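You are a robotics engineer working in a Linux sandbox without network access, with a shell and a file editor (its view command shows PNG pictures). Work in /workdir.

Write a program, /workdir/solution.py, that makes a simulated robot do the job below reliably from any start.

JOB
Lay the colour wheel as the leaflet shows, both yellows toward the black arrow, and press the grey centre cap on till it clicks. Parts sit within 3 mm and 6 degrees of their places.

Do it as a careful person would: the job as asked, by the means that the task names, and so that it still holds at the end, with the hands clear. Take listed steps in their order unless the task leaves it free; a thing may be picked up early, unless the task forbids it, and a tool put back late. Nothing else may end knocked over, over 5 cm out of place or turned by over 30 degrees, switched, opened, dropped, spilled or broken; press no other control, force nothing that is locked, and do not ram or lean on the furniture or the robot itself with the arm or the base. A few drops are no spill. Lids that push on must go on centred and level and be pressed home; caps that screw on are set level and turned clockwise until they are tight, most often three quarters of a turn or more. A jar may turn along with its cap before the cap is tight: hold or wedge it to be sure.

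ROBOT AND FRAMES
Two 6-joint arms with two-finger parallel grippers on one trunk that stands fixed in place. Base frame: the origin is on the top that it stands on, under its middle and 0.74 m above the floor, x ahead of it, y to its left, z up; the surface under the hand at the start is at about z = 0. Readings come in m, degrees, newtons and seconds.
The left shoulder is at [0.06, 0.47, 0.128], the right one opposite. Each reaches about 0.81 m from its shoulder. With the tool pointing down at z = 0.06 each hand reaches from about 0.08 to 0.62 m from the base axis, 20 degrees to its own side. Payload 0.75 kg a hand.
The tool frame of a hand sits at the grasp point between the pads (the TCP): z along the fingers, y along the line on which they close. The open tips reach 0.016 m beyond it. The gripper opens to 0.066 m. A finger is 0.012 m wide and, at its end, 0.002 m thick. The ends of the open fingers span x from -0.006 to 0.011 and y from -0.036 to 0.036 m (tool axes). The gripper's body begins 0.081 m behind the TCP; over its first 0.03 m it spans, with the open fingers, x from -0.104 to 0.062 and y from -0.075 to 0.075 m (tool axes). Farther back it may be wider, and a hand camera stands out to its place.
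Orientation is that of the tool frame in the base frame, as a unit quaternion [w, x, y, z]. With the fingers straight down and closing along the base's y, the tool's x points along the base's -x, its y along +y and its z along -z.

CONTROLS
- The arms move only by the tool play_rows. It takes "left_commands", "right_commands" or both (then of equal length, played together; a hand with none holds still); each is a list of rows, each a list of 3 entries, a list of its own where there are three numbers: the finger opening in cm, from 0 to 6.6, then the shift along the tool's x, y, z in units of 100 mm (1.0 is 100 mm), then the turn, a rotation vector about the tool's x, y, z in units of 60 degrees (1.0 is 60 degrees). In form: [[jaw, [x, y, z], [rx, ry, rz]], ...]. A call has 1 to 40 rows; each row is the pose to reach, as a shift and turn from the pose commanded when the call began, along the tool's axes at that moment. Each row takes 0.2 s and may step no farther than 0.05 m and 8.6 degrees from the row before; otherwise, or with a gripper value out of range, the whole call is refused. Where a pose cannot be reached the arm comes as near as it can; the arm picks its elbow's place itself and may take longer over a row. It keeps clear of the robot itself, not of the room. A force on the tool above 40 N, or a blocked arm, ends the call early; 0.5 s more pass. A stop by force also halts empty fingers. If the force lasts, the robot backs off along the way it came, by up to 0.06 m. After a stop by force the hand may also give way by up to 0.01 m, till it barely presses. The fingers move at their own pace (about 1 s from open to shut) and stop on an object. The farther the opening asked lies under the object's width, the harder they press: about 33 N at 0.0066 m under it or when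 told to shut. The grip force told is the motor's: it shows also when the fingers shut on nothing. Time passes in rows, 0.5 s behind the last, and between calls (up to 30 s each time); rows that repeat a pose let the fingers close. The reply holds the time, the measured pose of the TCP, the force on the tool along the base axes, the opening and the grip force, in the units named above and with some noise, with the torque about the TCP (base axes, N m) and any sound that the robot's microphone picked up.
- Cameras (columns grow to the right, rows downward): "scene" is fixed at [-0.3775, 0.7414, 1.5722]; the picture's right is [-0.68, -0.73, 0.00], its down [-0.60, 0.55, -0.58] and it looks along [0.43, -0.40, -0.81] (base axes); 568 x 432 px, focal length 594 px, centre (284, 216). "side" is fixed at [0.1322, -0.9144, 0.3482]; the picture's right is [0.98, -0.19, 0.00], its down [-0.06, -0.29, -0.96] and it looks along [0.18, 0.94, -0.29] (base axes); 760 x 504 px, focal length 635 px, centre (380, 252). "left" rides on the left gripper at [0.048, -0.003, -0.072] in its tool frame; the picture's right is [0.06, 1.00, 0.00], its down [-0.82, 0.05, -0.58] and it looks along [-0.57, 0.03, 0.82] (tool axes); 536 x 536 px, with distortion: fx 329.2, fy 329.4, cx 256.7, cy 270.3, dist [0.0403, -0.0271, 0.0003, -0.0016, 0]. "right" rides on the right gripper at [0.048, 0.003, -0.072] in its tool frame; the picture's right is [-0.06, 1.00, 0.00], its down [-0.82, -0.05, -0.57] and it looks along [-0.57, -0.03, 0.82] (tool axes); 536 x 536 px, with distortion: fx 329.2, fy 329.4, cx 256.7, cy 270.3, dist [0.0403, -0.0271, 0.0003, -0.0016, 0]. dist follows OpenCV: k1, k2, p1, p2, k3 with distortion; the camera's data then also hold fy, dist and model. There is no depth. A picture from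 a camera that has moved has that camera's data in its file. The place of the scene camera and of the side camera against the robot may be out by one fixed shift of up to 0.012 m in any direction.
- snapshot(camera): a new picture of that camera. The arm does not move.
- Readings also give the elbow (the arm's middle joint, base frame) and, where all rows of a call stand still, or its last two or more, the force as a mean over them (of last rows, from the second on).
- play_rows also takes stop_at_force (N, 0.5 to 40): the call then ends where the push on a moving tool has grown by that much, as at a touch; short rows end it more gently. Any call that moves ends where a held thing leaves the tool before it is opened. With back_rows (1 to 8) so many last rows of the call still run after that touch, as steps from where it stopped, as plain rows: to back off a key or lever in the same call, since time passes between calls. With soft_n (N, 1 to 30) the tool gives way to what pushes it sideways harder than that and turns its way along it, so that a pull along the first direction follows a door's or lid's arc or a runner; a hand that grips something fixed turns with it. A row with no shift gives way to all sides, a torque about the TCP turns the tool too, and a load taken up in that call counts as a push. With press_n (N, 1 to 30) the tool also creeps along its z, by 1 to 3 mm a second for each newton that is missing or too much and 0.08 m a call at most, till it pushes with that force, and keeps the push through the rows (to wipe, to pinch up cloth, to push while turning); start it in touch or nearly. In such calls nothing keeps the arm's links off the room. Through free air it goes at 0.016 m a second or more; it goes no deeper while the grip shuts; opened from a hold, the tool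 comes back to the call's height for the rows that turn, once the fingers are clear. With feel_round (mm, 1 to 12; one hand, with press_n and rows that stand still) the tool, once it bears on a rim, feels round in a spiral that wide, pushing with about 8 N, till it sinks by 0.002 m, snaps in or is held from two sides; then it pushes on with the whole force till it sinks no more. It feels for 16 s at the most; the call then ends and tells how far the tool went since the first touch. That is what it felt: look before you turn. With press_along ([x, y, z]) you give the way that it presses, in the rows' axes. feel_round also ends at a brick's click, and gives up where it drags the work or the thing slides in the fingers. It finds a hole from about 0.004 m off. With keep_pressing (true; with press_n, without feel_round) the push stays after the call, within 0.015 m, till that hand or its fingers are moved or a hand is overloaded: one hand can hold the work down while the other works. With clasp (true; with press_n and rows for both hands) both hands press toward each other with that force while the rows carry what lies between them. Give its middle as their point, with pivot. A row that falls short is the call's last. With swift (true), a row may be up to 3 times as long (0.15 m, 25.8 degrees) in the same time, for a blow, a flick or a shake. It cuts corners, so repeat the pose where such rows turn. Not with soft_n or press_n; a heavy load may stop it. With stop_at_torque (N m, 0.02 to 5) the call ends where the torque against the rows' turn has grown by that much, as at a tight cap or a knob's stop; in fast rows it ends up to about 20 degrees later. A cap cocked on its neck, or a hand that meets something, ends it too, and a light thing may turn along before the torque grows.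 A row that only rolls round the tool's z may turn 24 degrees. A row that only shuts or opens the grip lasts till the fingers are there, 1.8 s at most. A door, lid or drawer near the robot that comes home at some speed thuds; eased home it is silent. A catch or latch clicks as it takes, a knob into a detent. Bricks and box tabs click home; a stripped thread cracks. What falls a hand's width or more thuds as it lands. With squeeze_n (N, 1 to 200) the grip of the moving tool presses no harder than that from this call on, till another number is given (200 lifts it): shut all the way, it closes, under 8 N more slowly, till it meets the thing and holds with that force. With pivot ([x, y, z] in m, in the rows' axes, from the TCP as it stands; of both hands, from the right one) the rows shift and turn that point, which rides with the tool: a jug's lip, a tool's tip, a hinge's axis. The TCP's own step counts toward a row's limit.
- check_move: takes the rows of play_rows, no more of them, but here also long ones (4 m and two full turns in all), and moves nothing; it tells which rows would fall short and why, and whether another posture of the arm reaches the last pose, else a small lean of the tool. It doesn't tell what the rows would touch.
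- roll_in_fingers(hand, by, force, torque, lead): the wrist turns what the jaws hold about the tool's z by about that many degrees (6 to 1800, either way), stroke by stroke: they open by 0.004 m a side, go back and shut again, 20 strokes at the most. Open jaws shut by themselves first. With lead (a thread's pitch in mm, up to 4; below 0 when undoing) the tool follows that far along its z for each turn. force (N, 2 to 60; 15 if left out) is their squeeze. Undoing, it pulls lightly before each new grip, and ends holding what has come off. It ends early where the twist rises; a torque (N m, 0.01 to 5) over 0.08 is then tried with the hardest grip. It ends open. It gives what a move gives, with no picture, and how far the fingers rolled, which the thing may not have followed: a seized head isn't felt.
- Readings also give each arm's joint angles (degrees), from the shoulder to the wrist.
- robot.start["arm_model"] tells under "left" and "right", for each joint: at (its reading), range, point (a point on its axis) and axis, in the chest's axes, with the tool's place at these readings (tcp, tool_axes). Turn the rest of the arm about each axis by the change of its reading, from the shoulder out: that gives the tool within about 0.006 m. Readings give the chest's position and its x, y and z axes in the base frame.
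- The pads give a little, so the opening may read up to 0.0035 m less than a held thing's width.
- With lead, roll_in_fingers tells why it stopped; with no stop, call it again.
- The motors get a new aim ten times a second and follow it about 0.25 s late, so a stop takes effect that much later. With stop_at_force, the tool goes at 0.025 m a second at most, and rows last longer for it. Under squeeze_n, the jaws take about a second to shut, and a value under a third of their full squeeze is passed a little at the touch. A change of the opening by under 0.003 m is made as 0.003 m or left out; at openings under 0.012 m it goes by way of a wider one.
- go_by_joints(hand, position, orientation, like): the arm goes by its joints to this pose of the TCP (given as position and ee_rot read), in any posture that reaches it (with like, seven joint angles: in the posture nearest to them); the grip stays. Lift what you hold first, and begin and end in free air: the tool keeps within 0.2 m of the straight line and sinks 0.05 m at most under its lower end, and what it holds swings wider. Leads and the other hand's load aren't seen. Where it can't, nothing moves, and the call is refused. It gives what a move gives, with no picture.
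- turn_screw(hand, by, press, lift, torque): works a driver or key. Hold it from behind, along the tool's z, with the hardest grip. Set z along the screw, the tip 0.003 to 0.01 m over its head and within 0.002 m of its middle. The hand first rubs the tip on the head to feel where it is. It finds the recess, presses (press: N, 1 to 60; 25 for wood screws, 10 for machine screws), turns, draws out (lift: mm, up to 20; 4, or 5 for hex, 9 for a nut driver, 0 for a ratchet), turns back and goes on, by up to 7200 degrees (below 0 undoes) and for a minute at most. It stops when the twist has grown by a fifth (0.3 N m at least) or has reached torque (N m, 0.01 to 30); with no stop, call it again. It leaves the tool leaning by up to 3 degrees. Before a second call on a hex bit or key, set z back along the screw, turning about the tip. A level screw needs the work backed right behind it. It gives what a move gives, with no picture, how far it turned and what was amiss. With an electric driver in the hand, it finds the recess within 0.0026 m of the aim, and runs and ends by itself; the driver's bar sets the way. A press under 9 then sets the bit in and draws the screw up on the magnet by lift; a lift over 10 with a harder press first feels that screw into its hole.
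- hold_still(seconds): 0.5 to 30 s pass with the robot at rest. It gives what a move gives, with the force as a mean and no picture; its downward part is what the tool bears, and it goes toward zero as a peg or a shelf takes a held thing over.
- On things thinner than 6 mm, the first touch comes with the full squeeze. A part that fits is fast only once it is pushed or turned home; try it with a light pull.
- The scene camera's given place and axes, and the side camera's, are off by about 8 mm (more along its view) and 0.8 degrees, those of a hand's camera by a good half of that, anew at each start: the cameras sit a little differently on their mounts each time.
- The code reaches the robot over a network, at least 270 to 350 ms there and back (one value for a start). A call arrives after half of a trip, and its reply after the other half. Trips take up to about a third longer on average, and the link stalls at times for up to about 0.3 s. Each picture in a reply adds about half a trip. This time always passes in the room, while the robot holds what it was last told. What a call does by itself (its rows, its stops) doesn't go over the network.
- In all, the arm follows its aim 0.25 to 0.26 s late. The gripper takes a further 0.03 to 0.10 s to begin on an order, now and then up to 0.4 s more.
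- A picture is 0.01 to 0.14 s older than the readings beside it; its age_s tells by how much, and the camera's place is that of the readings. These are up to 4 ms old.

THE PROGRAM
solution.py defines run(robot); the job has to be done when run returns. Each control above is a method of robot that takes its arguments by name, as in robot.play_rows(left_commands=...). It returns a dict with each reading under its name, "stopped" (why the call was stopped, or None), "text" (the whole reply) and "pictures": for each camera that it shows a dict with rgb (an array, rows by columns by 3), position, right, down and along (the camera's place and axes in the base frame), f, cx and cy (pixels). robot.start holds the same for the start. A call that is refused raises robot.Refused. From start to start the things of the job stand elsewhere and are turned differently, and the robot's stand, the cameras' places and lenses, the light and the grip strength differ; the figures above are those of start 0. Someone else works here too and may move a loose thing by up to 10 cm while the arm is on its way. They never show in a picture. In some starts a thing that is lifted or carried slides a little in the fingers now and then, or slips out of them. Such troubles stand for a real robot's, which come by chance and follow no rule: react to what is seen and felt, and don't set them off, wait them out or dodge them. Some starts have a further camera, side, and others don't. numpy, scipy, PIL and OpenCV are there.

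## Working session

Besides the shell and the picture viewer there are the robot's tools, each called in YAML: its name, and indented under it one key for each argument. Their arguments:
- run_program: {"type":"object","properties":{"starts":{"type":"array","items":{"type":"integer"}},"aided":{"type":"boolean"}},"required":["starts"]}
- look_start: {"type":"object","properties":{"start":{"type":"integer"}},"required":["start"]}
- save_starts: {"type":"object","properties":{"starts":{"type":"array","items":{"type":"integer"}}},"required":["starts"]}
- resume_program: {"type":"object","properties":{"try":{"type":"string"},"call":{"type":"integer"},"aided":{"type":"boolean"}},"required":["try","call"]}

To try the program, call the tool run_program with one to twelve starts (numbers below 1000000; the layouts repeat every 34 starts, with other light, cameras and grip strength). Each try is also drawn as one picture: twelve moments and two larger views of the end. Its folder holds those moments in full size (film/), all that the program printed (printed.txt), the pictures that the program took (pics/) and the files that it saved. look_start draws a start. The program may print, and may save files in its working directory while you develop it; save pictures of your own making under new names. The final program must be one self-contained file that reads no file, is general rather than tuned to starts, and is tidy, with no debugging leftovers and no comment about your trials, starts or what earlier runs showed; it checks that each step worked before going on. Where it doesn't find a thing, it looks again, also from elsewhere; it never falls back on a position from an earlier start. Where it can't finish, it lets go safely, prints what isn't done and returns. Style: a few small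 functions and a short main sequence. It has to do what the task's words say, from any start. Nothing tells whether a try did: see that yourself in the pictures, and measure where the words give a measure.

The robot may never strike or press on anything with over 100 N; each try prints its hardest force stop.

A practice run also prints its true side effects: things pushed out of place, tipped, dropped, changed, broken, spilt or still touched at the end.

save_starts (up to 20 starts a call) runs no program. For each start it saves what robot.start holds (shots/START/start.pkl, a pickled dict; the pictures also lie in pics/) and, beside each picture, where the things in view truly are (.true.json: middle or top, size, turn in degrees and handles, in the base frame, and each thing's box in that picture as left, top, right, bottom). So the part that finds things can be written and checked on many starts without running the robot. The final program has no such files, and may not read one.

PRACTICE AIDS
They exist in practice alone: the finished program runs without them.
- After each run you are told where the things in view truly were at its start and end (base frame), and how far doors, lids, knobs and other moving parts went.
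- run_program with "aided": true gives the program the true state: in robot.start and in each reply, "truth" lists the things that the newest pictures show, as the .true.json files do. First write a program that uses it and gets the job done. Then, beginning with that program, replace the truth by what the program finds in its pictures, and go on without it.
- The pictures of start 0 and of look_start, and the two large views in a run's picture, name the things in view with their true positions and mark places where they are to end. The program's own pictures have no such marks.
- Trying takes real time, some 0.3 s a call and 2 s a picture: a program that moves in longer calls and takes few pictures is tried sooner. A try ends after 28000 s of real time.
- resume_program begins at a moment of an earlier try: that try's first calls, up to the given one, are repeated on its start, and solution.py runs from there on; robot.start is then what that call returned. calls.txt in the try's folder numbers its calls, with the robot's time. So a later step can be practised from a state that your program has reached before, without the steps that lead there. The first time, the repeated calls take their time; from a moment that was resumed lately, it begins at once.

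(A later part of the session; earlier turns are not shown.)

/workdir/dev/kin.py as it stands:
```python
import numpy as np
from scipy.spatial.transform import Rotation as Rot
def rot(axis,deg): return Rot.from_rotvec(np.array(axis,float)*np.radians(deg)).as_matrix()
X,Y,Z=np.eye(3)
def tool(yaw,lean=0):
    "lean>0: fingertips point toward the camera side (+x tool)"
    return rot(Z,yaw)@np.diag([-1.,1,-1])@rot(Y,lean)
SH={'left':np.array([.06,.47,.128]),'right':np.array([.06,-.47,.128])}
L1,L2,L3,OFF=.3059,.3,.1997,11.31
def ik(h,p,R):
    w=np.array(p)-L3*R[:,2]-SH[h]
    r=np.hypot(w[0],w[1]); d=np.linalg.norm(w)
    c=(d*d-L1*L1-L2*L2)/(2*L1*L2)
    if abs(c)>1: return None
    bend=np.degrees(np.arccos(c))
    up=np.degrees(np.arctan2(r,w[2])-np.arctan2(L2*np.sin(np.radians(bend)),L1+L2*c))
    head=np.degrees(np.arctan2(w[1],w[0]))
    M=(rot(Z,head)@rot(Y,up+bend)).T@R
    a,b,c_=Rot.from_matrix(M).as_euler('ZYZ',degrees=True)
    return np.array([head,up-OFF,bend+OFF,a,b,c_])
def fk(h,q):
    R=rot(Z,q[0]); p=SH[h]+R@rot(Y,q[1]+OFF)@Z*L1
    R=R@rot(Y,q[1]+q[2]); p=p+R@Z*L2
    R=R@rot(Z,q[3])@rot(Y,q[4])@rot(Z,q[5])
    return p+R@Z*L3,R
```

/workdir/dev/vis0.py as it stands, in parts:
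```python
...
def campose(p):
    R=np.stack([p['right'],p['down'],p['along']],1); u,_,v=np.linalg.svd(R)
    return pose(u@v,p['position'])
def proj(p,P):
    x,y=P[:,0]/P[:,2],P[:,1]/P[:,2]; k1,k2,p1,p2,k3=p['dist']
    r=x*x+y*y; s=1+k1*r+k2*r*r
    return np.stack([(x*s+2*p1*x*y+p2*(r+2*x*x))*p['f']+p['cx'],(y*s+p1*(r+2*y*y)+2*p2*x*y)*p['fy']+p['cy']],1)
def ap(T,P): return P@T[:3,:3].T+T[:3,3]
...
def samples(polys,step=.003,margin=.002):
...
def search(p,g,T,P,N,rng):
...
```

View /workdir/v/a.jpg

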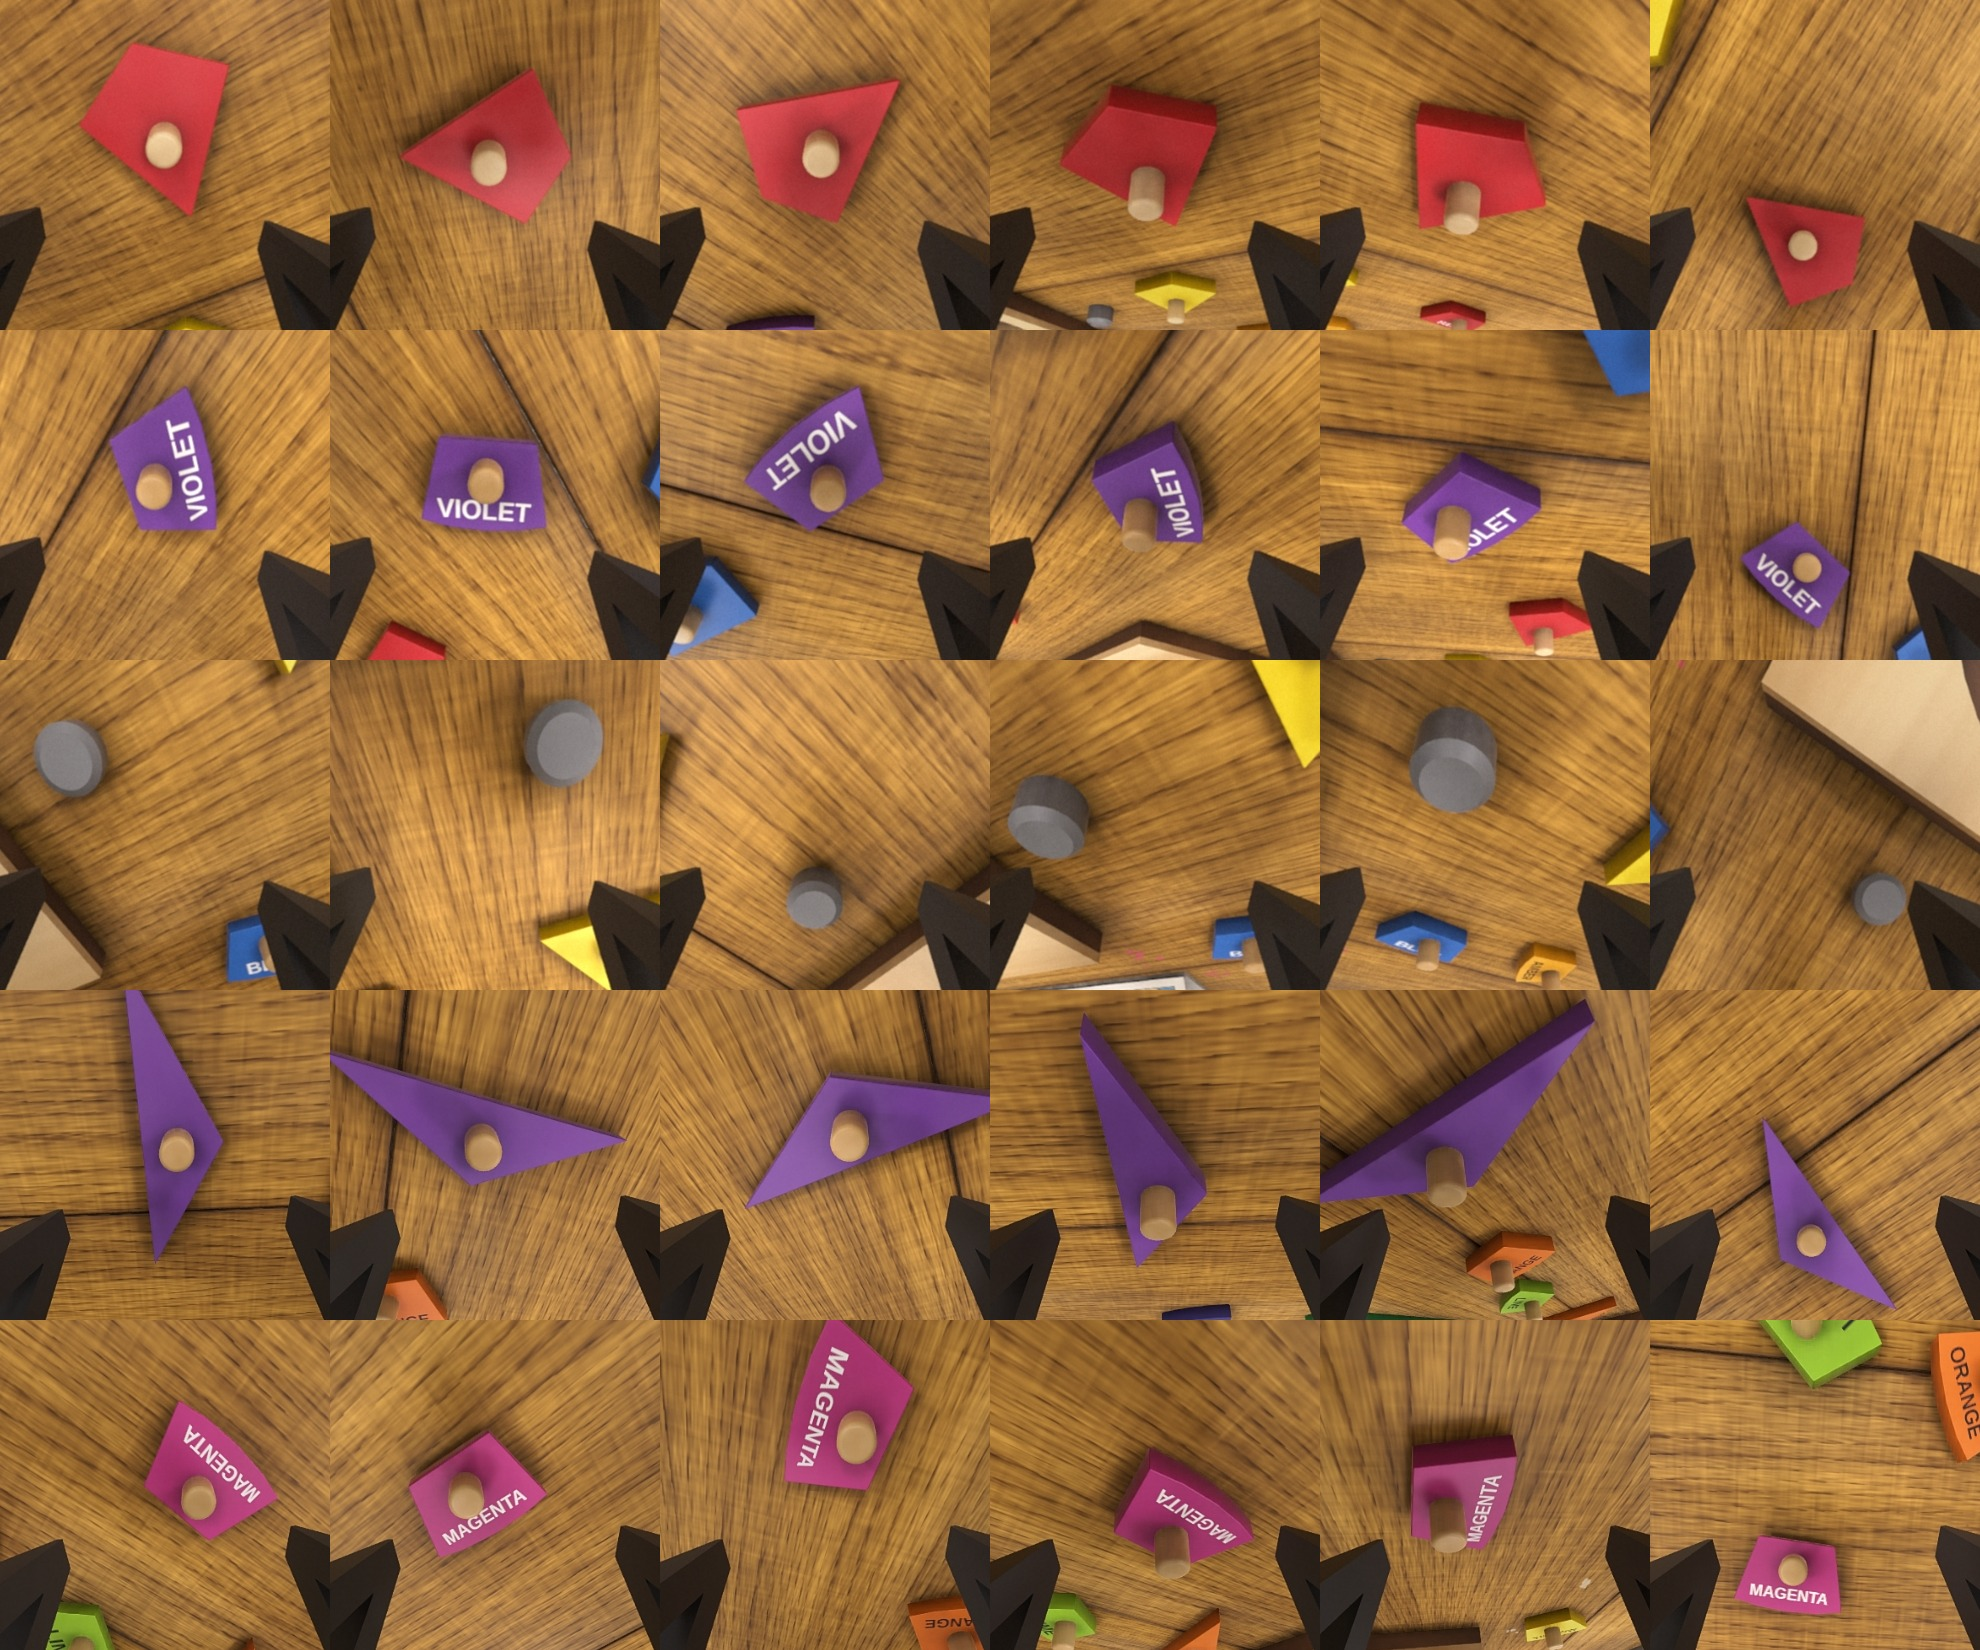

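```bash
cd /workdir; cat > dev/geo_fit.py <<'E'
from vis0 import *
from scipy.optimize import least_squares
# board: scale from the outer edges, pocket depth, walls
D=pickle.load(open('dev/an1.pkl','rb'))
sq=np.array([[-1,-1],[-1,1],[1,1],[1,-1]])*.135
P,N,I=samples([sq]); acc={}
for d in D:
    p=d['l']['pics'][d['l']['hand']]; T=d['T']
    g=cv2.GaussianBlur(p['rgb'].astype(np.float32).mean(2),(0,0),.6)
    u,n,off,ok=search(p,g,T,P,N,3)
    sc=((proj(p,ap(T,P+N*1e-4))-u)*n).sum(1)/1e-1
    cam=np.linalg.inv(T)[:3,3]; facing=((cam-P)*N).sum(1)>0
    for k in np.where(ok)[0]: acc.setdefault((I[k][1],bool(facing[k])),[]).append(off[k]/sc[k])
for k in sorted(acc): print(k,len(acc[k]),'%.2f'%np.median(acc[k]))
L=pickle.load(open('runs/004_start10/log.pkl','rb'))
ims=[l['pics']['left']['rgb'][...,::-1] for l in L if 'pics' in l]
a=cv2.resize(ims[-1][100:400,100:400],None,fx=3,fy=3,interpolation=cv2.INTER_CUBIC)
L=pickle.load(open('runs/009_start10/log.pkl','rb'))
ims=[l['pics'][l['hand']]['rgb'][...,::-1] for l in L if 'pics' in l]
b=np.vstack([cv2.resize(ims[16][30:180,150:300],None,fx=3,fy=3,interpolation=cv2.INTER_CUBIC),cv2.resize(ims[10][110:260,170:320],None,fx=3,fy=3,interpolation=cv2.INTER_CUBIC)])
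cv2.imwrite('v/a.png',np.hstack([a,b]))
E
python3 dev/geo_fit.py
```

```text
(np.int64(0), False) 3559 0.76
(np.int64(1), False) 3801 0.49
(np.int64(2), False) 2893 0.51
(np.int64(2), True) 811 0.74
(np.int64(3), False) 2631 0.58
(np.int64(3), True) 649 0.70
```

View /workdir/v/a.png

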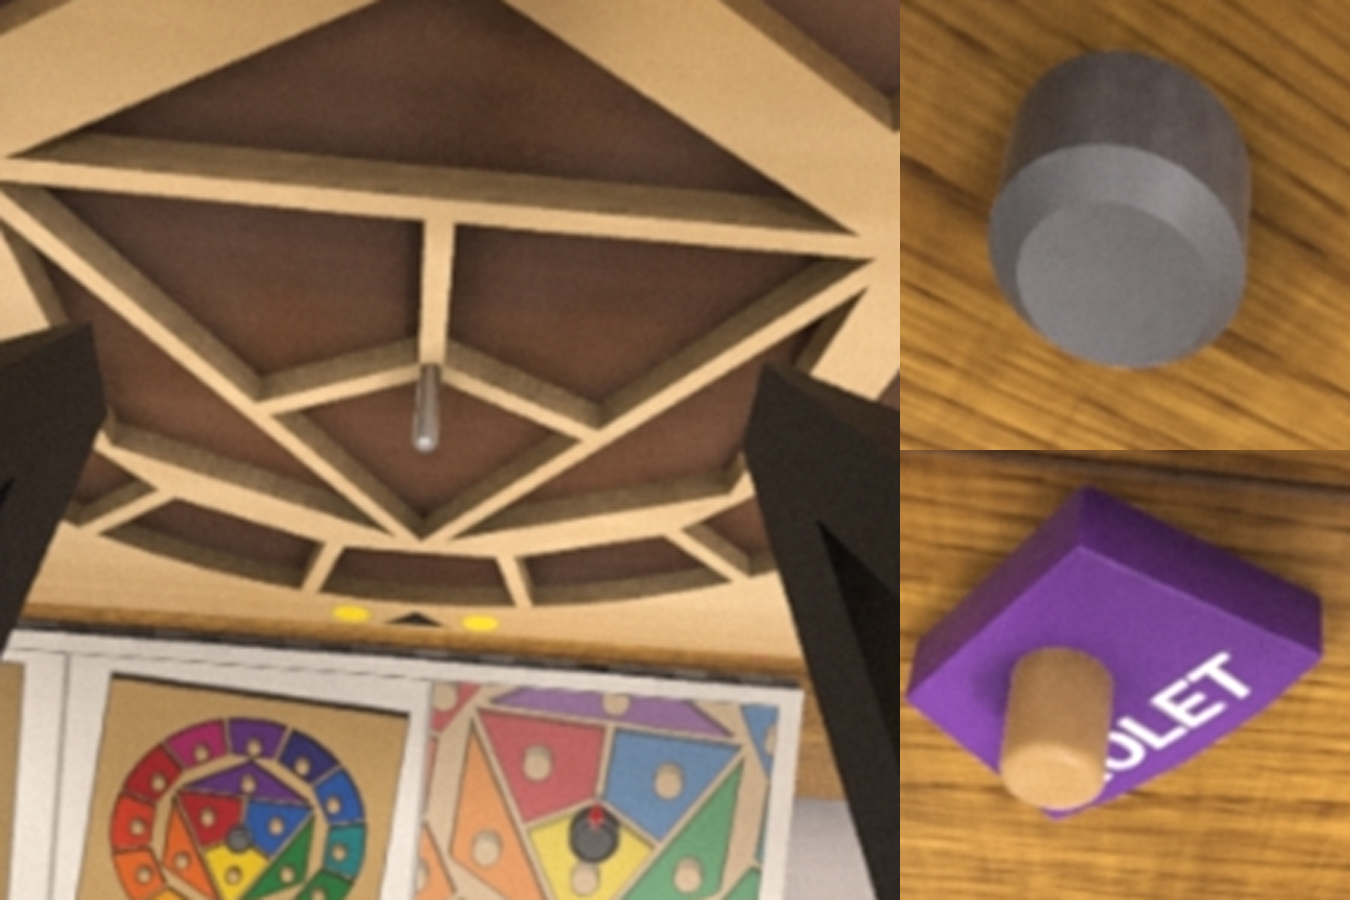

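```bash
cd /workdir; mkdir -p src; cat > src/a_geometry.py <<'E'
"""Lay the colour wheel as the leaflet shows and press the centre cap on.

The arms first calibrate themselves on the board's pocket pattern. Every part is then found by its
outline, taken by its knob, dipped into its pocket with one corner first, and checked by the camera.
"""
import cv2
import numpy as np
from scipy.optimize import least_squares, linear_sum_assignment
from scipy.spatial.transform import Rotation

X, Y, Z = np.eye(3)


# ---------------------------------------------------------------- poses (4 x 4; metres, degrees)

def turn(axis, degrees):
    return pose(Rotation.from_rotvec(np.asarray(axis) * np.radians(degrees)).as_matrix())


def pose(rotation=np.eye(3), position=(0, 0, 0)):
    T = np.eye(4)
    T[:3, :3], T[:3, 3] = rotation, position
    return T


def shift(x=0.0, y=0.0, z=0.0):
    return pose(position=(x, y, z))


def flat(x, y, yaw, z=0.0):
    return shift(x, y, z) @ turn(Z, yaw)


def inv(T):
    return pose(T[:3, :3].T, -T[:3, :3].T @ T[:3, 3])


def apply(T, points):
    return np.asarray(points) @ T[:3, :3].T + T[:3, 3]


def from_vector(v):
    return pose(Rotation.from_rotvec(v[3:], degrees=True).as_matrix(), v[:3])


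def to_vector(T):
    return np.r_[T[:3, 3], Rotation.from_matrix(T[:3, :3]).as_rotvec(degrees=True)]


def yaw_of(T):
    return np.degrees(np.arctan2(T[1, 0], T[0, 0]))


def tilt_of(T):
    return np.degrees(np.arccos(np.clip(T[2, 2], -1, 1)))


def wrap(degrees):
    return (degrees + 180) % 360 - 180


def unit(v):
    return v / (np.linalg.norm(v, axis=-1, keepdims=True) + 1e-12)


def distance(A, B):
    """Horizontal distance between two poses."""
    return np.linalg.norm(A[:2, 3] - B[:2, 3])


def at_height(points, z):
    return np.c_[points, np.full(len(points), z)]


def polar(radius, degrees):
    a = np.radians(np.atleast_1d(degrees))
    return np.c_[np.cos(a), np.sin(a)] * np.reshape(radius, (-1, 1))


def outward(outline):
    """Unit normals of the sides of an anticlockwise outline."""
    side = unit(np.roll(outline, -1, 0) - outline)
    return np.c_[side[:, 1], -side[:, 0]]


def inset(outline, by):
    after = outward(outline)
    before = np.roll(after, 1, 0)
    return outline - by * (after + before) / (1 + (after * before).sum(1, keepdims=True))


def along_outline(outline, step, margin=0.0):
    """Evenly spread points on an outline, with their outward normals and side numbers."""
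    points, sides = [], []
    for i, (a, b) in enumerate(zip(outline, np.roll(outline, -1, 0))):
        length = np.linalg.norm(b - a)
        n = max(1, round((length - 2 * margin) / step))
        s = margin + (np.arange(n) + 0.5) / n * (length - 2 * margin)
        points.append(a + np.outer(s / length, b - a))
        sides += [i] * n
    return np.vstack(points), outward(outline)[sides], np.array(sides)


E
cat > dev/an4.py <<'E'
exec(open('src/a_geometry.py').read())
import pickle,sys
sys.path.insert(0,'dev')
import vis0
from scipy.ndimage import map_coordinates
np.set_printoptions(precision=2,suppress=True,linewidth=200)
CELL={'kite':polar([0,.0385,.077,.0385],[0,30,90,150]),'tri':polar(.077,[30,90,150]),'seg':polar([.079]+[.117]*5+[.079],[75,75,82.5,90,97.5,105,105])}
def centroid(p):
    m=cv2.moments((p*1000).astype(np.float32)); return np.array([m['m10'],m['m01']])/m['m00']/1000
for k,c in CELL.items(): print(k,centroid(c)*1000,centroid(inset(c,.0026))*1000,np.ptp(inset(c,.0026),axis=0)*1000)
L=[l for l in pickle.load(open('runs/009_start10/log.pkl','rb')) if 'pics' in l]
truth={0:(.29,.317,-98),1:(.182,.26,-38),3:(.346,-.467,1),4:(.281,-.293,85)}
def edges(out,h,cam,knob=None):
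    P,N,S=along_outline(out,.002,.002); vis=((cam[:2]-P)*N).sum(1)>0
    return P,N,vis
def srch(p,img,T,P,Tn,Dn,r):
    u=vis0.proj(p,apply(T,P)); t=unit(vis0.proj(p,apply(T,P+Tn*1e-4))-u); n=np.c_[-t[:,1],t[:,0]]
    s=np.arange(-r-1,r+1.01,.5); uv=u[:,None]+n[:,None]*s[None,:,None]
    pr=np.stack([map_coordinates(img[...,c],[uv[...,1],uv[...,0]],order=1,mode='nearest') for c in range(3)],-1)
    g=np.linalg.norm((pr[:,2:]-pr[:,:-2]),axis=2); s=s[1:-1]
    k=g[:,1:-1].argmax(1)+1; i=np.arange(len(k)); a,b,c=g[i,k-1],g[i,k],g[i,k+1]
    off=s[k]+.25*(a-c)/np.minimum(a-2*b+c,-1e-6)
    return u+n*off[:,None],n,(b>7)&(b>=a)&(b>=c)&(u>4).all(1)&(u<531).all(1)
def model(kind,g,cam):
    d,h,ky,kr,kh=g/1000
    out=inset(CELL[kind],d); P,N,vis=edges(inset(CELL[kind],.0026),h,cam); P=P-N*(d-.0026)
    Tn=np.c_[-N[:,1],N[:,0],0*N[:,0]]
    c=polar(1,np.arange(0,360,10)); ct=np.c_[-c[:,1],c[:,0],0*c[:,0]]; k0=np.array([0,ky])
    facing=(unit(cam[:2]-k0)*c).sum(1)
    return np.vstack([at_height(P,h),at_height(P[vis],0),at_height(k0+c[facing>.3]*kr,h),at_height(k0+c[facing<-.3]*kr,kh)]),np.vstack([Tn,Tn[vis],ct[facing>.3],ct[facing<-.3]])
sheet=[]
for row,(x,y,yaw) in truth.items():
    kind=L[row*6]['tag']; g=np.array([2.6,10,centroid(CELL[kind])[1]*1000,6.5,27])
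    o=inset(CELL[kind],.0026); mid=(o.max(0)+o.min(0))/2
    Ts=[];V=[]
    for l in L[row*6:row*6+6]:
        p=l['pics'][l['hand']]; C=vis0.campose(p); T=inv(C)@flat(x,y,yaw)@shift(-mid[0],-mid[1])
        img=cv2.GaussianBlur(p['rgb'].astype(np.float32),(0,0),.6)
        rgb=img/img.sum(2,keepdims=True); mask=(rgb[...,2]>.2)&(img.max(2)>70)&(rgb[...,1]<.27) if row else rgb[...,1]<.24
        # silhouette overlap search
        def sil(v):
            m=np.zeros((536,536),np.uint8); TT=T@shift(*mid)@from_vector(np.r_[v[:3]/1000,v[4],v[5],v[3]])@shift(*-mid)
            cv2.fillConvexPoly(m,cv2.convexHull(np.round(vis0.proj(p,apply(TT,np.vstack([at_height(o,0),at_height(o,.01)])))).astype(np.int32)),1)
            return -(m*(2.*mask-1+.4)).sum(),TT
        from scipy.optimize import minimize
        best=min((minimize(lambda v:sil(np.r_[v,0,0])[0],np.array([a,b,0,0.]),method='Nelder-Mead',options=dict(initial_simplex=np.array([a,b,0,0.])+np.vstack([np.zeros(4),np.eye(4)*5]),xatol=.1)) for a,b in((0,0),(8,0),(-8,0),(0,8),(0,-8))),key=lambda r:r.fun)
        Ts.append(sil(np.r_[best.x,0,0])[1]); V.append((p,img))
    for r in (7,5,4,3,3,2,2):
        cams=[inv(T)[:3,3] for T in Ts]
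        obs=[srch(p,img,T,*model(kind,g,cam),None,r) for (p,img),T,cam in zip(V,Ts,cams)]
        def res(v):
            gg=g+np.r_[0,v[:4]] if r<6 else g
            return np.concatenate([((vis0.proj(p,apply(T@from_vector(v[4+6*i:10+6*i]*[.001,.001,.001,1,1,1]),model(kind,gg,cam)[0]))-tg)*n).sum(1)*ok for i,((p,img),T,cam,(tg,n,ok)) in enumerate(zip(V,Ts,cams,obs))]+[v*.1])
        v=least_squares(res,np.zeros(40),loss='cauchy',f_scale=r/5,max_nfev=10).x
        if r<6: g=g+np.r_[0,v[:4]]
        Ts=[T@from_vector(v[4+6*i:10+6*i]*[.001,.001,.001,1,1,1]) for i,T in enumerate(Ts)]
    print(kind,g,[np.round((vis0.campose(p)@T)[2,3]*1000,1) for (p,_),T in zip(V,Ts)])
    ims=[]
    for (p,img),T in zip(V,Ts):
        im=cv2.resize(p['rgb'][...,::-1],None,fx=2,fy=2); u=vis0.proj(p,apply(T,model(kind,g,inv(T)[:3,3])[0]))*2+.5
        for a in u: cv2.circle(im,(int(round(a[0])),int(round(a[1]))),1,(0,255,0),-1)
        c=u.mean(0).astype(int).clip(160,900); ims.append(im[c[1]-160:c[1]+160,c[0]-160:c[0]+160])
    sheet.append(np.hstack(ims))
cv2.imwrite('v/a.jpg',np.vstack(sheet),[1,92])
E
python3 dev/an4.py
```

```text
kite [ 0.   32.08] [ 0.   31.67] [59.58 68.8 ]
tri [ 0.   51.33] [ 0.   52.07] [113.96  32.9 ]
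seg [-0.   97.25] [-0.   97.17] [54.1  35.49]Traceback (most recent call last):
  File "/workdir/dev/an4.py", line 54, in <module>
    v=least_squares(res,np.zeros(40),loss='cauchy',f_scale=r/5,max_nfev=10).x
      ~~~~~~~~~~~~~^^^^^^^^^^^^^^^^^^^^^^^^^^^^^^^^^^^^^^^^^^^^^^^^^^^^^^^^
    return func(*args, **kwargs)
    result = trf(vector_fun.fun, vector_fun.jac, x0, f0, J0, lb, ub, ftol, xtol,
                 gtol, max_nfev, x_scale, loss_function, tr_solver,
                 tr_options.copy(), verbose, callback=callback_wrapped)
    return trf_no_bounds(
        fun, jac, x0, f0, J0, ftol, xtol, gtol, max_nfev, x_scale,
        loss_function, tr_solver, tr_options, verbose, callback=callback)
    f_new = fun(x_new)
    self._update_fun()
    ~~~~~~~~~~~~~~~~^^
    self.f = self.fun_wrapped(xp_copy(self.x))
             ~~~~~~~~~~~~~~~~^^^^^^^^^^^^^^^^^
    return np.atleast_1d(self.fun(x))
                         ~~~~~~~~^^^
    return self.f(x, *self.args, **self.kwargs)
           ~~~~~~^^^^^^^^^^^^^^^^^^^^^^^^^^^^^^
  File "/workdir/dev/an4.py", line 53, in res
    return np.concatenate([((vis0.proj(p,apply(T@from_vector(v[4+6*i:10+6*i]*[.001,.001,.001,1,1,1]),model(kind,gg,cam)[0]))-tg)*n).sum(1)*ok for i,((p,img),T,cam,(tg,n,ok)) in enumerate(zip(V,Ts,cams,obs))]+[v*.1])
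                             ~~~~~~~~~~~~~~~~~~~~~~~~~~~~~~~~~~~~~~~~~~~~~~~~~~~~~~~~~~~~~~~~~~~~~~~~~~~~~~~~~~~~~~~~~~~~~~~^~~
ValueError: operands could not be broadcast together with shapes (142,2) (144,2) 
```

View /workdir/v/a.jpg

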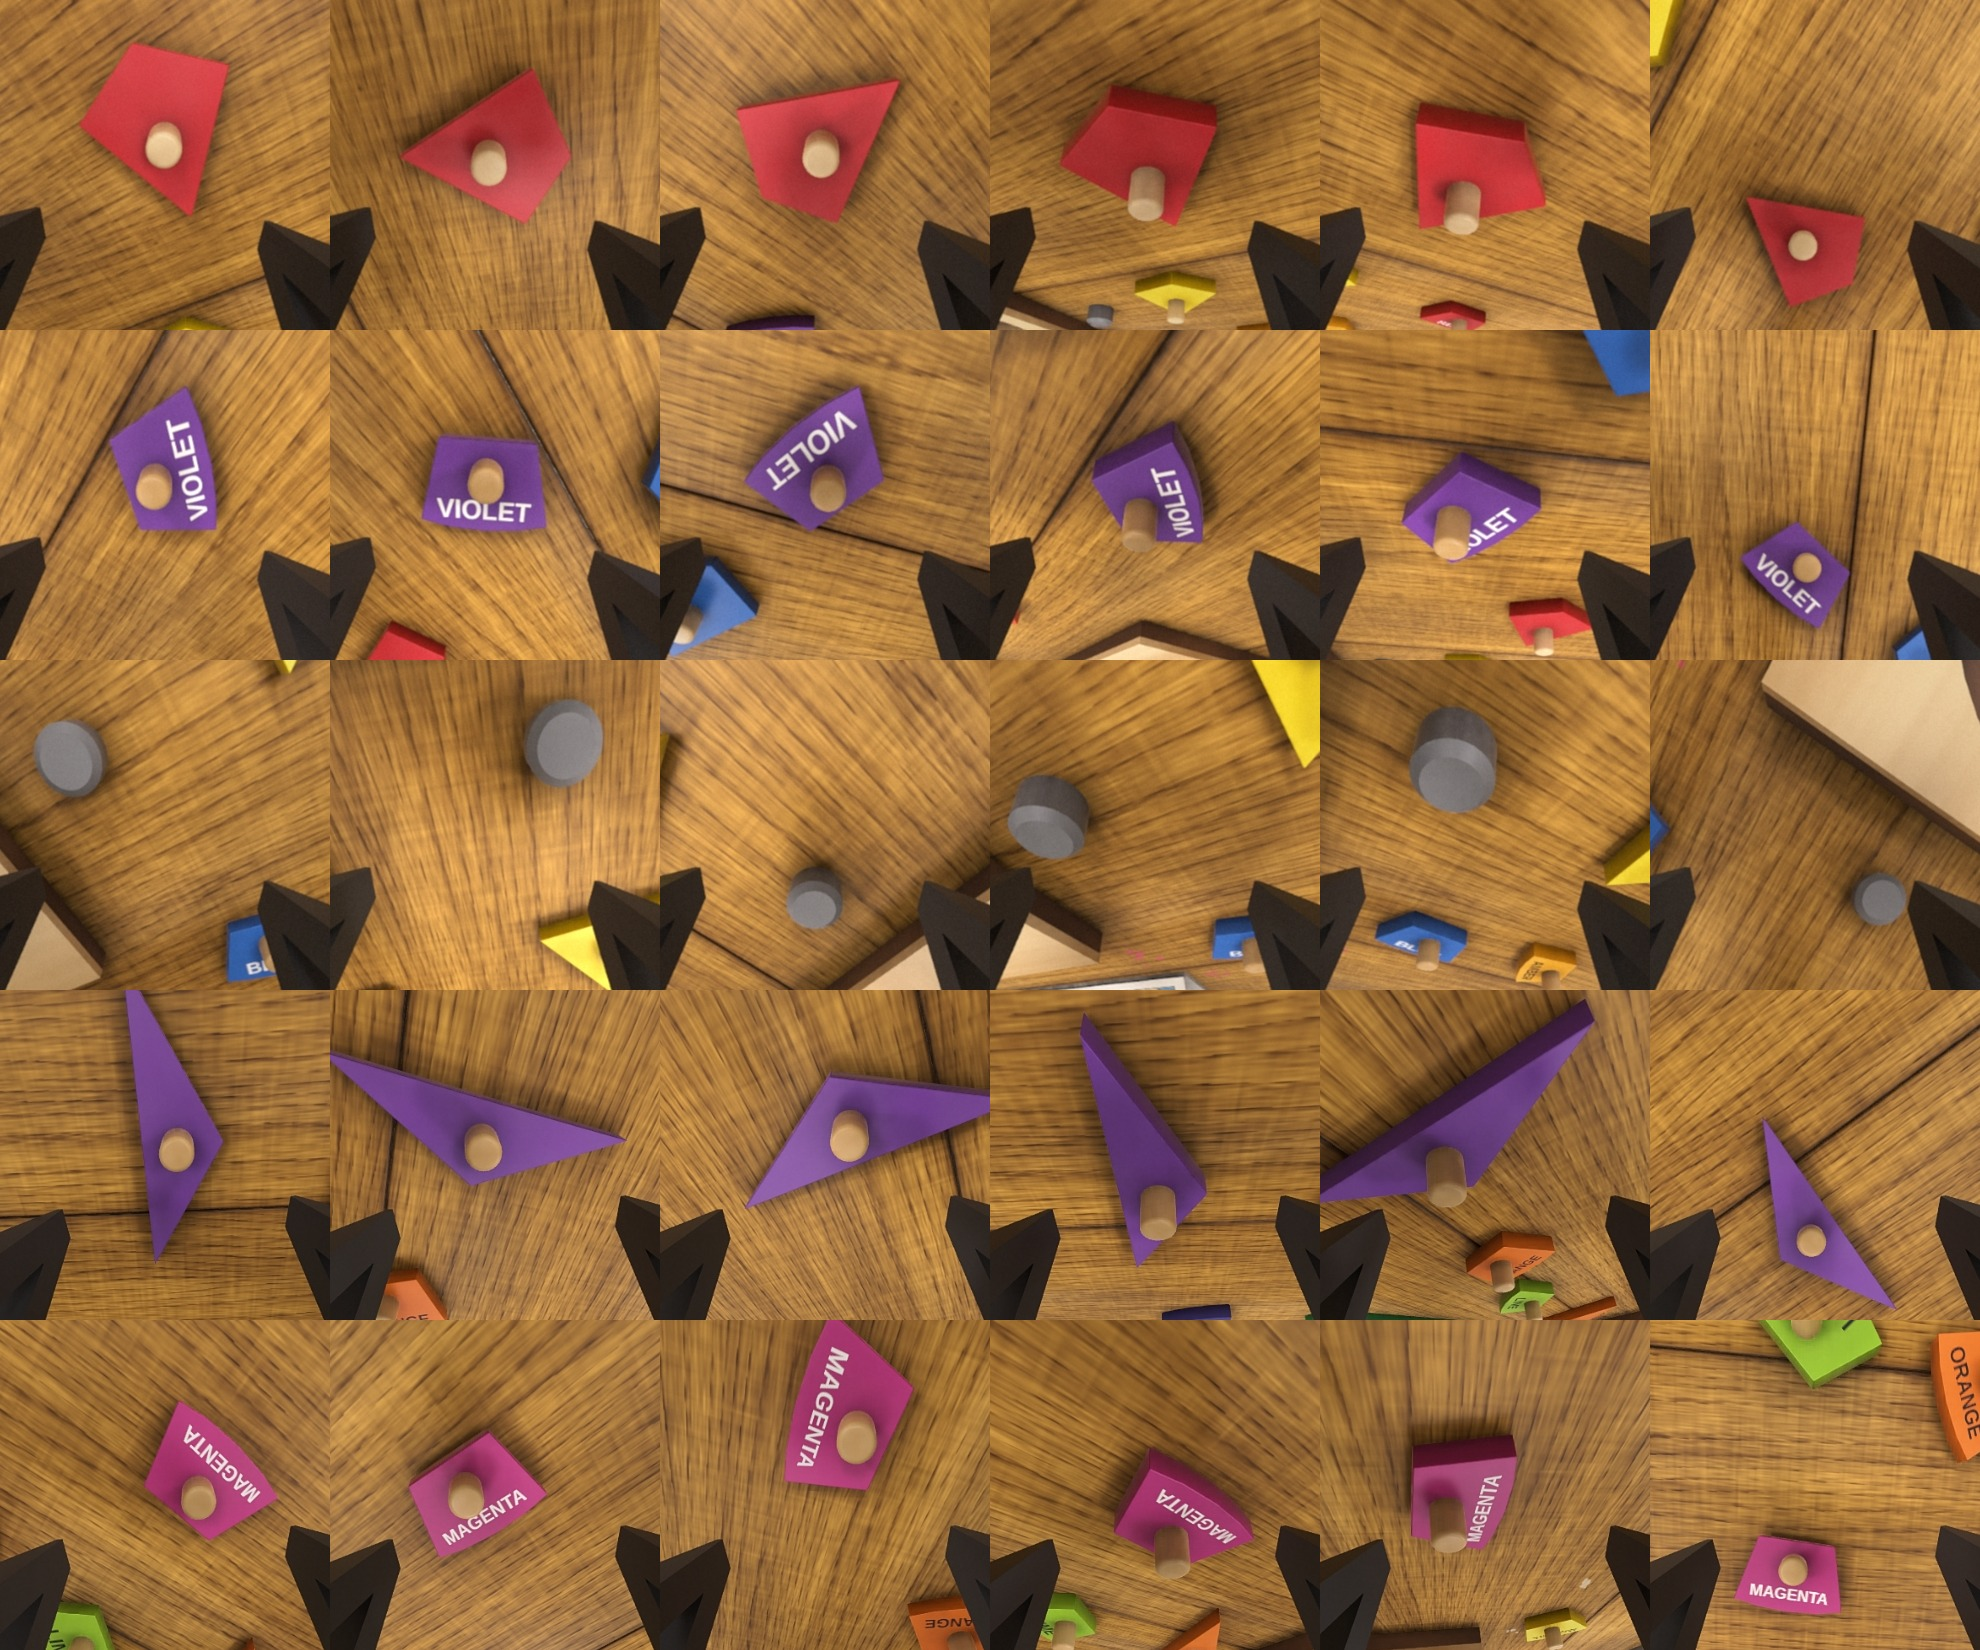

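```bash
cd /workdir; ls; ls dev src runs; cat src/a_geometry.py; cat dev/kin.py
```

```text
dev
pics
runs
shots
solution.py
src
start0
tools_up.py
v
dev:
an1.pkl
an1.py
an2.py
an3.py
an4.py
explore_base.py
geo_fit.py
kin.py
rect.py
vis0.py

runs:
002_start1
004_start10
005_start10
005_start12
006_start12
006_start17
006_start19
006_start24
006_start32
006_start8
007_start10
008_start10
009_start10

src:
a_geometry.py
"""Lay the colour wheel as the leaflet shows and press the centre cap on.

The arms first calibrate themselves on the board's pocket pattern. Every part is then found by its
outline, taken by its knob, dipped into its pocket with one corner first, and checked by the camera.
"""
import cv2
import numpy as np
from scipy.optimize import least_squares, linear_sum_assignment
from scipy.spatial.transform import Rotation

X, Y, Z = np.eye(3)


# ---------------------------------------------------------------- poses (4 x 4; metres, degrees)

def turn(axis, degrees):
    return pose(Rotation.from_rotvec(np.asarray(axis) * np.radians(degrees)).as_matrix())


def pose(rotation=np.eye(3), position=(0, 0, 0)):
    T = np.eye(4)
    T[:3, :3], T[:3, 3] = rotation, position
    return T


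def shift(x=0.0, y=0.0, z=0.0):
    return pose(position=(x, y, z))


def flat(x, y, yaw, z=0.0):
    return shift(x, y, z) @ turn(Z, yaw)


def inv(T):
    return pose(T[:3, :3].T, -T[:3, :3].T @ T[:3, 3])


def apply(T, points):
    return np.asarray(points) @ T[:3, :3].T + T[:3, 3]


def from_vector(v):
    return pose(Rotation.from_rotvec(v[3:], degrees=True).as_matrix(), v[:3])


def to_vector(T):
    return np.r_[T[:3, 3], Rotation.from_matrix(T[:3, :3]).as_rotvec(degrees=True)]


def yaw_of(T):
    return np.degrees(np.arctan2(T[1, 0], T[0, 0]))


def tilt_of(T):
    return np.degrees(np.arccos(np.clip(T[2, 2], -1, 1)))


def wrap(degrees):
    return (degrees + 180) % 360 - 180


def unit(v):
    return v / (np.linalg.norm(v, axis=-1, keepdims=True) + 1e-12)


def distance(A, B):
    """Horizontal distance between two poses."""
    return np.linalg.norm(A[:2, 3] - B[:2, 3])


def at_height(points, z):
    return np.c_[points, np.full(len(points), z)]


def polar(radius, degrees):
    a = np.radians(np.atleast_1d(degrees))
    return np.c_[np.cos(a), np.sin(a)] * np.reshape(radius, (-1, 1))


def outward(outline):
    """Unit normals of the sides of an anticlockwise outline."""
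    side = unit(np.roll(outline, -1, 0) - outline)
    return np.c_[side[:, 1], -side[:, 0]]


def inset(outline, by):
    after = outward(outline)
    before = np.roll(after, 1, 0)
    return outline - by * (after + before) / (1 + (after * before).sum(1, keepdims=True))


def along_outline(outline, step, margin=0.0):
    """Evenly spread points on an outline, with their outward normals and side numbers."""
    points, sides = [], []
    for i, (a, b) in enumerate(zip(outline, np.roll(outline, -1, 0))):
        length = np.linalg.norm(b - a)
        n = max(1, round((length - 2 * margin) / step))
        s = margin + (np.arange(n) + 0.5) / n * (length - 2 * margin)
        points.append(a + np.outer(s / length, b - a))
        sides += [i] * n
    return np.vstack(points), outward(outline)[sides], np.array(sides)


import numpy as np
from scipy.spatial.transform import Rotation as Rot
def rot(axis,deg): return Rot.from_rotvec(np.array(axis,float)*np.radians(deg)).as_matrix()
X,Y,Z=np.eye(3)
def tool(yaw,lean=0):
    "lean>0: fingertips point toward the camera side (+x tool)"
    return rot(Z,yaw)@np.diag([-1.,1,-1])@rot(Y,lean)
SH={'left':np.array([.06,.47,.128]),'right':np.array([.06,-.47,.128])}
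L1,L2,L3,OFF=.3059,.3,.1997,11.31
def ik(h,p,R):
    w=np.array(p)-L3*R[:,2]-SH[h]
    r=np.hypot(w[0],w[1]); d=np.linalg.norm(w)
    c=(d*d-L1*L1-L2*L2)/(2*L1*L2)
    if abs(c)>1: return None
    bend=np.degrees(np.arccos(c))
    up=np.degrees(np.arctan2(r,w[2])-np.arctan2(L2*np.sin(np.radians(bend)),L1+L2*c))
    head=np.degrees(np.arctan2(w[1],w[0]))
    M=(rot(Z,head)@rot(Y,up+bend)).T@R
    a,b,c_=Rot.from_matrix(M).as_euler('ZYZ',degrees=True)
    return np.array([head,up-OFF,bend+OFF,a,b,c_])
def fk(h,q):
    R=rot(Z,q[0]); p=SH[h]+R@rot(Y,q[1]+OFF)@Z*L1
    R=R@rot(Y,q[1]+q[2]); p=p+R@Z*L2
    R=R@rot(Z,q[3])@rot(Y,q[4])@rot(Z,q[5])
    return p+R@Z*L3,R
```

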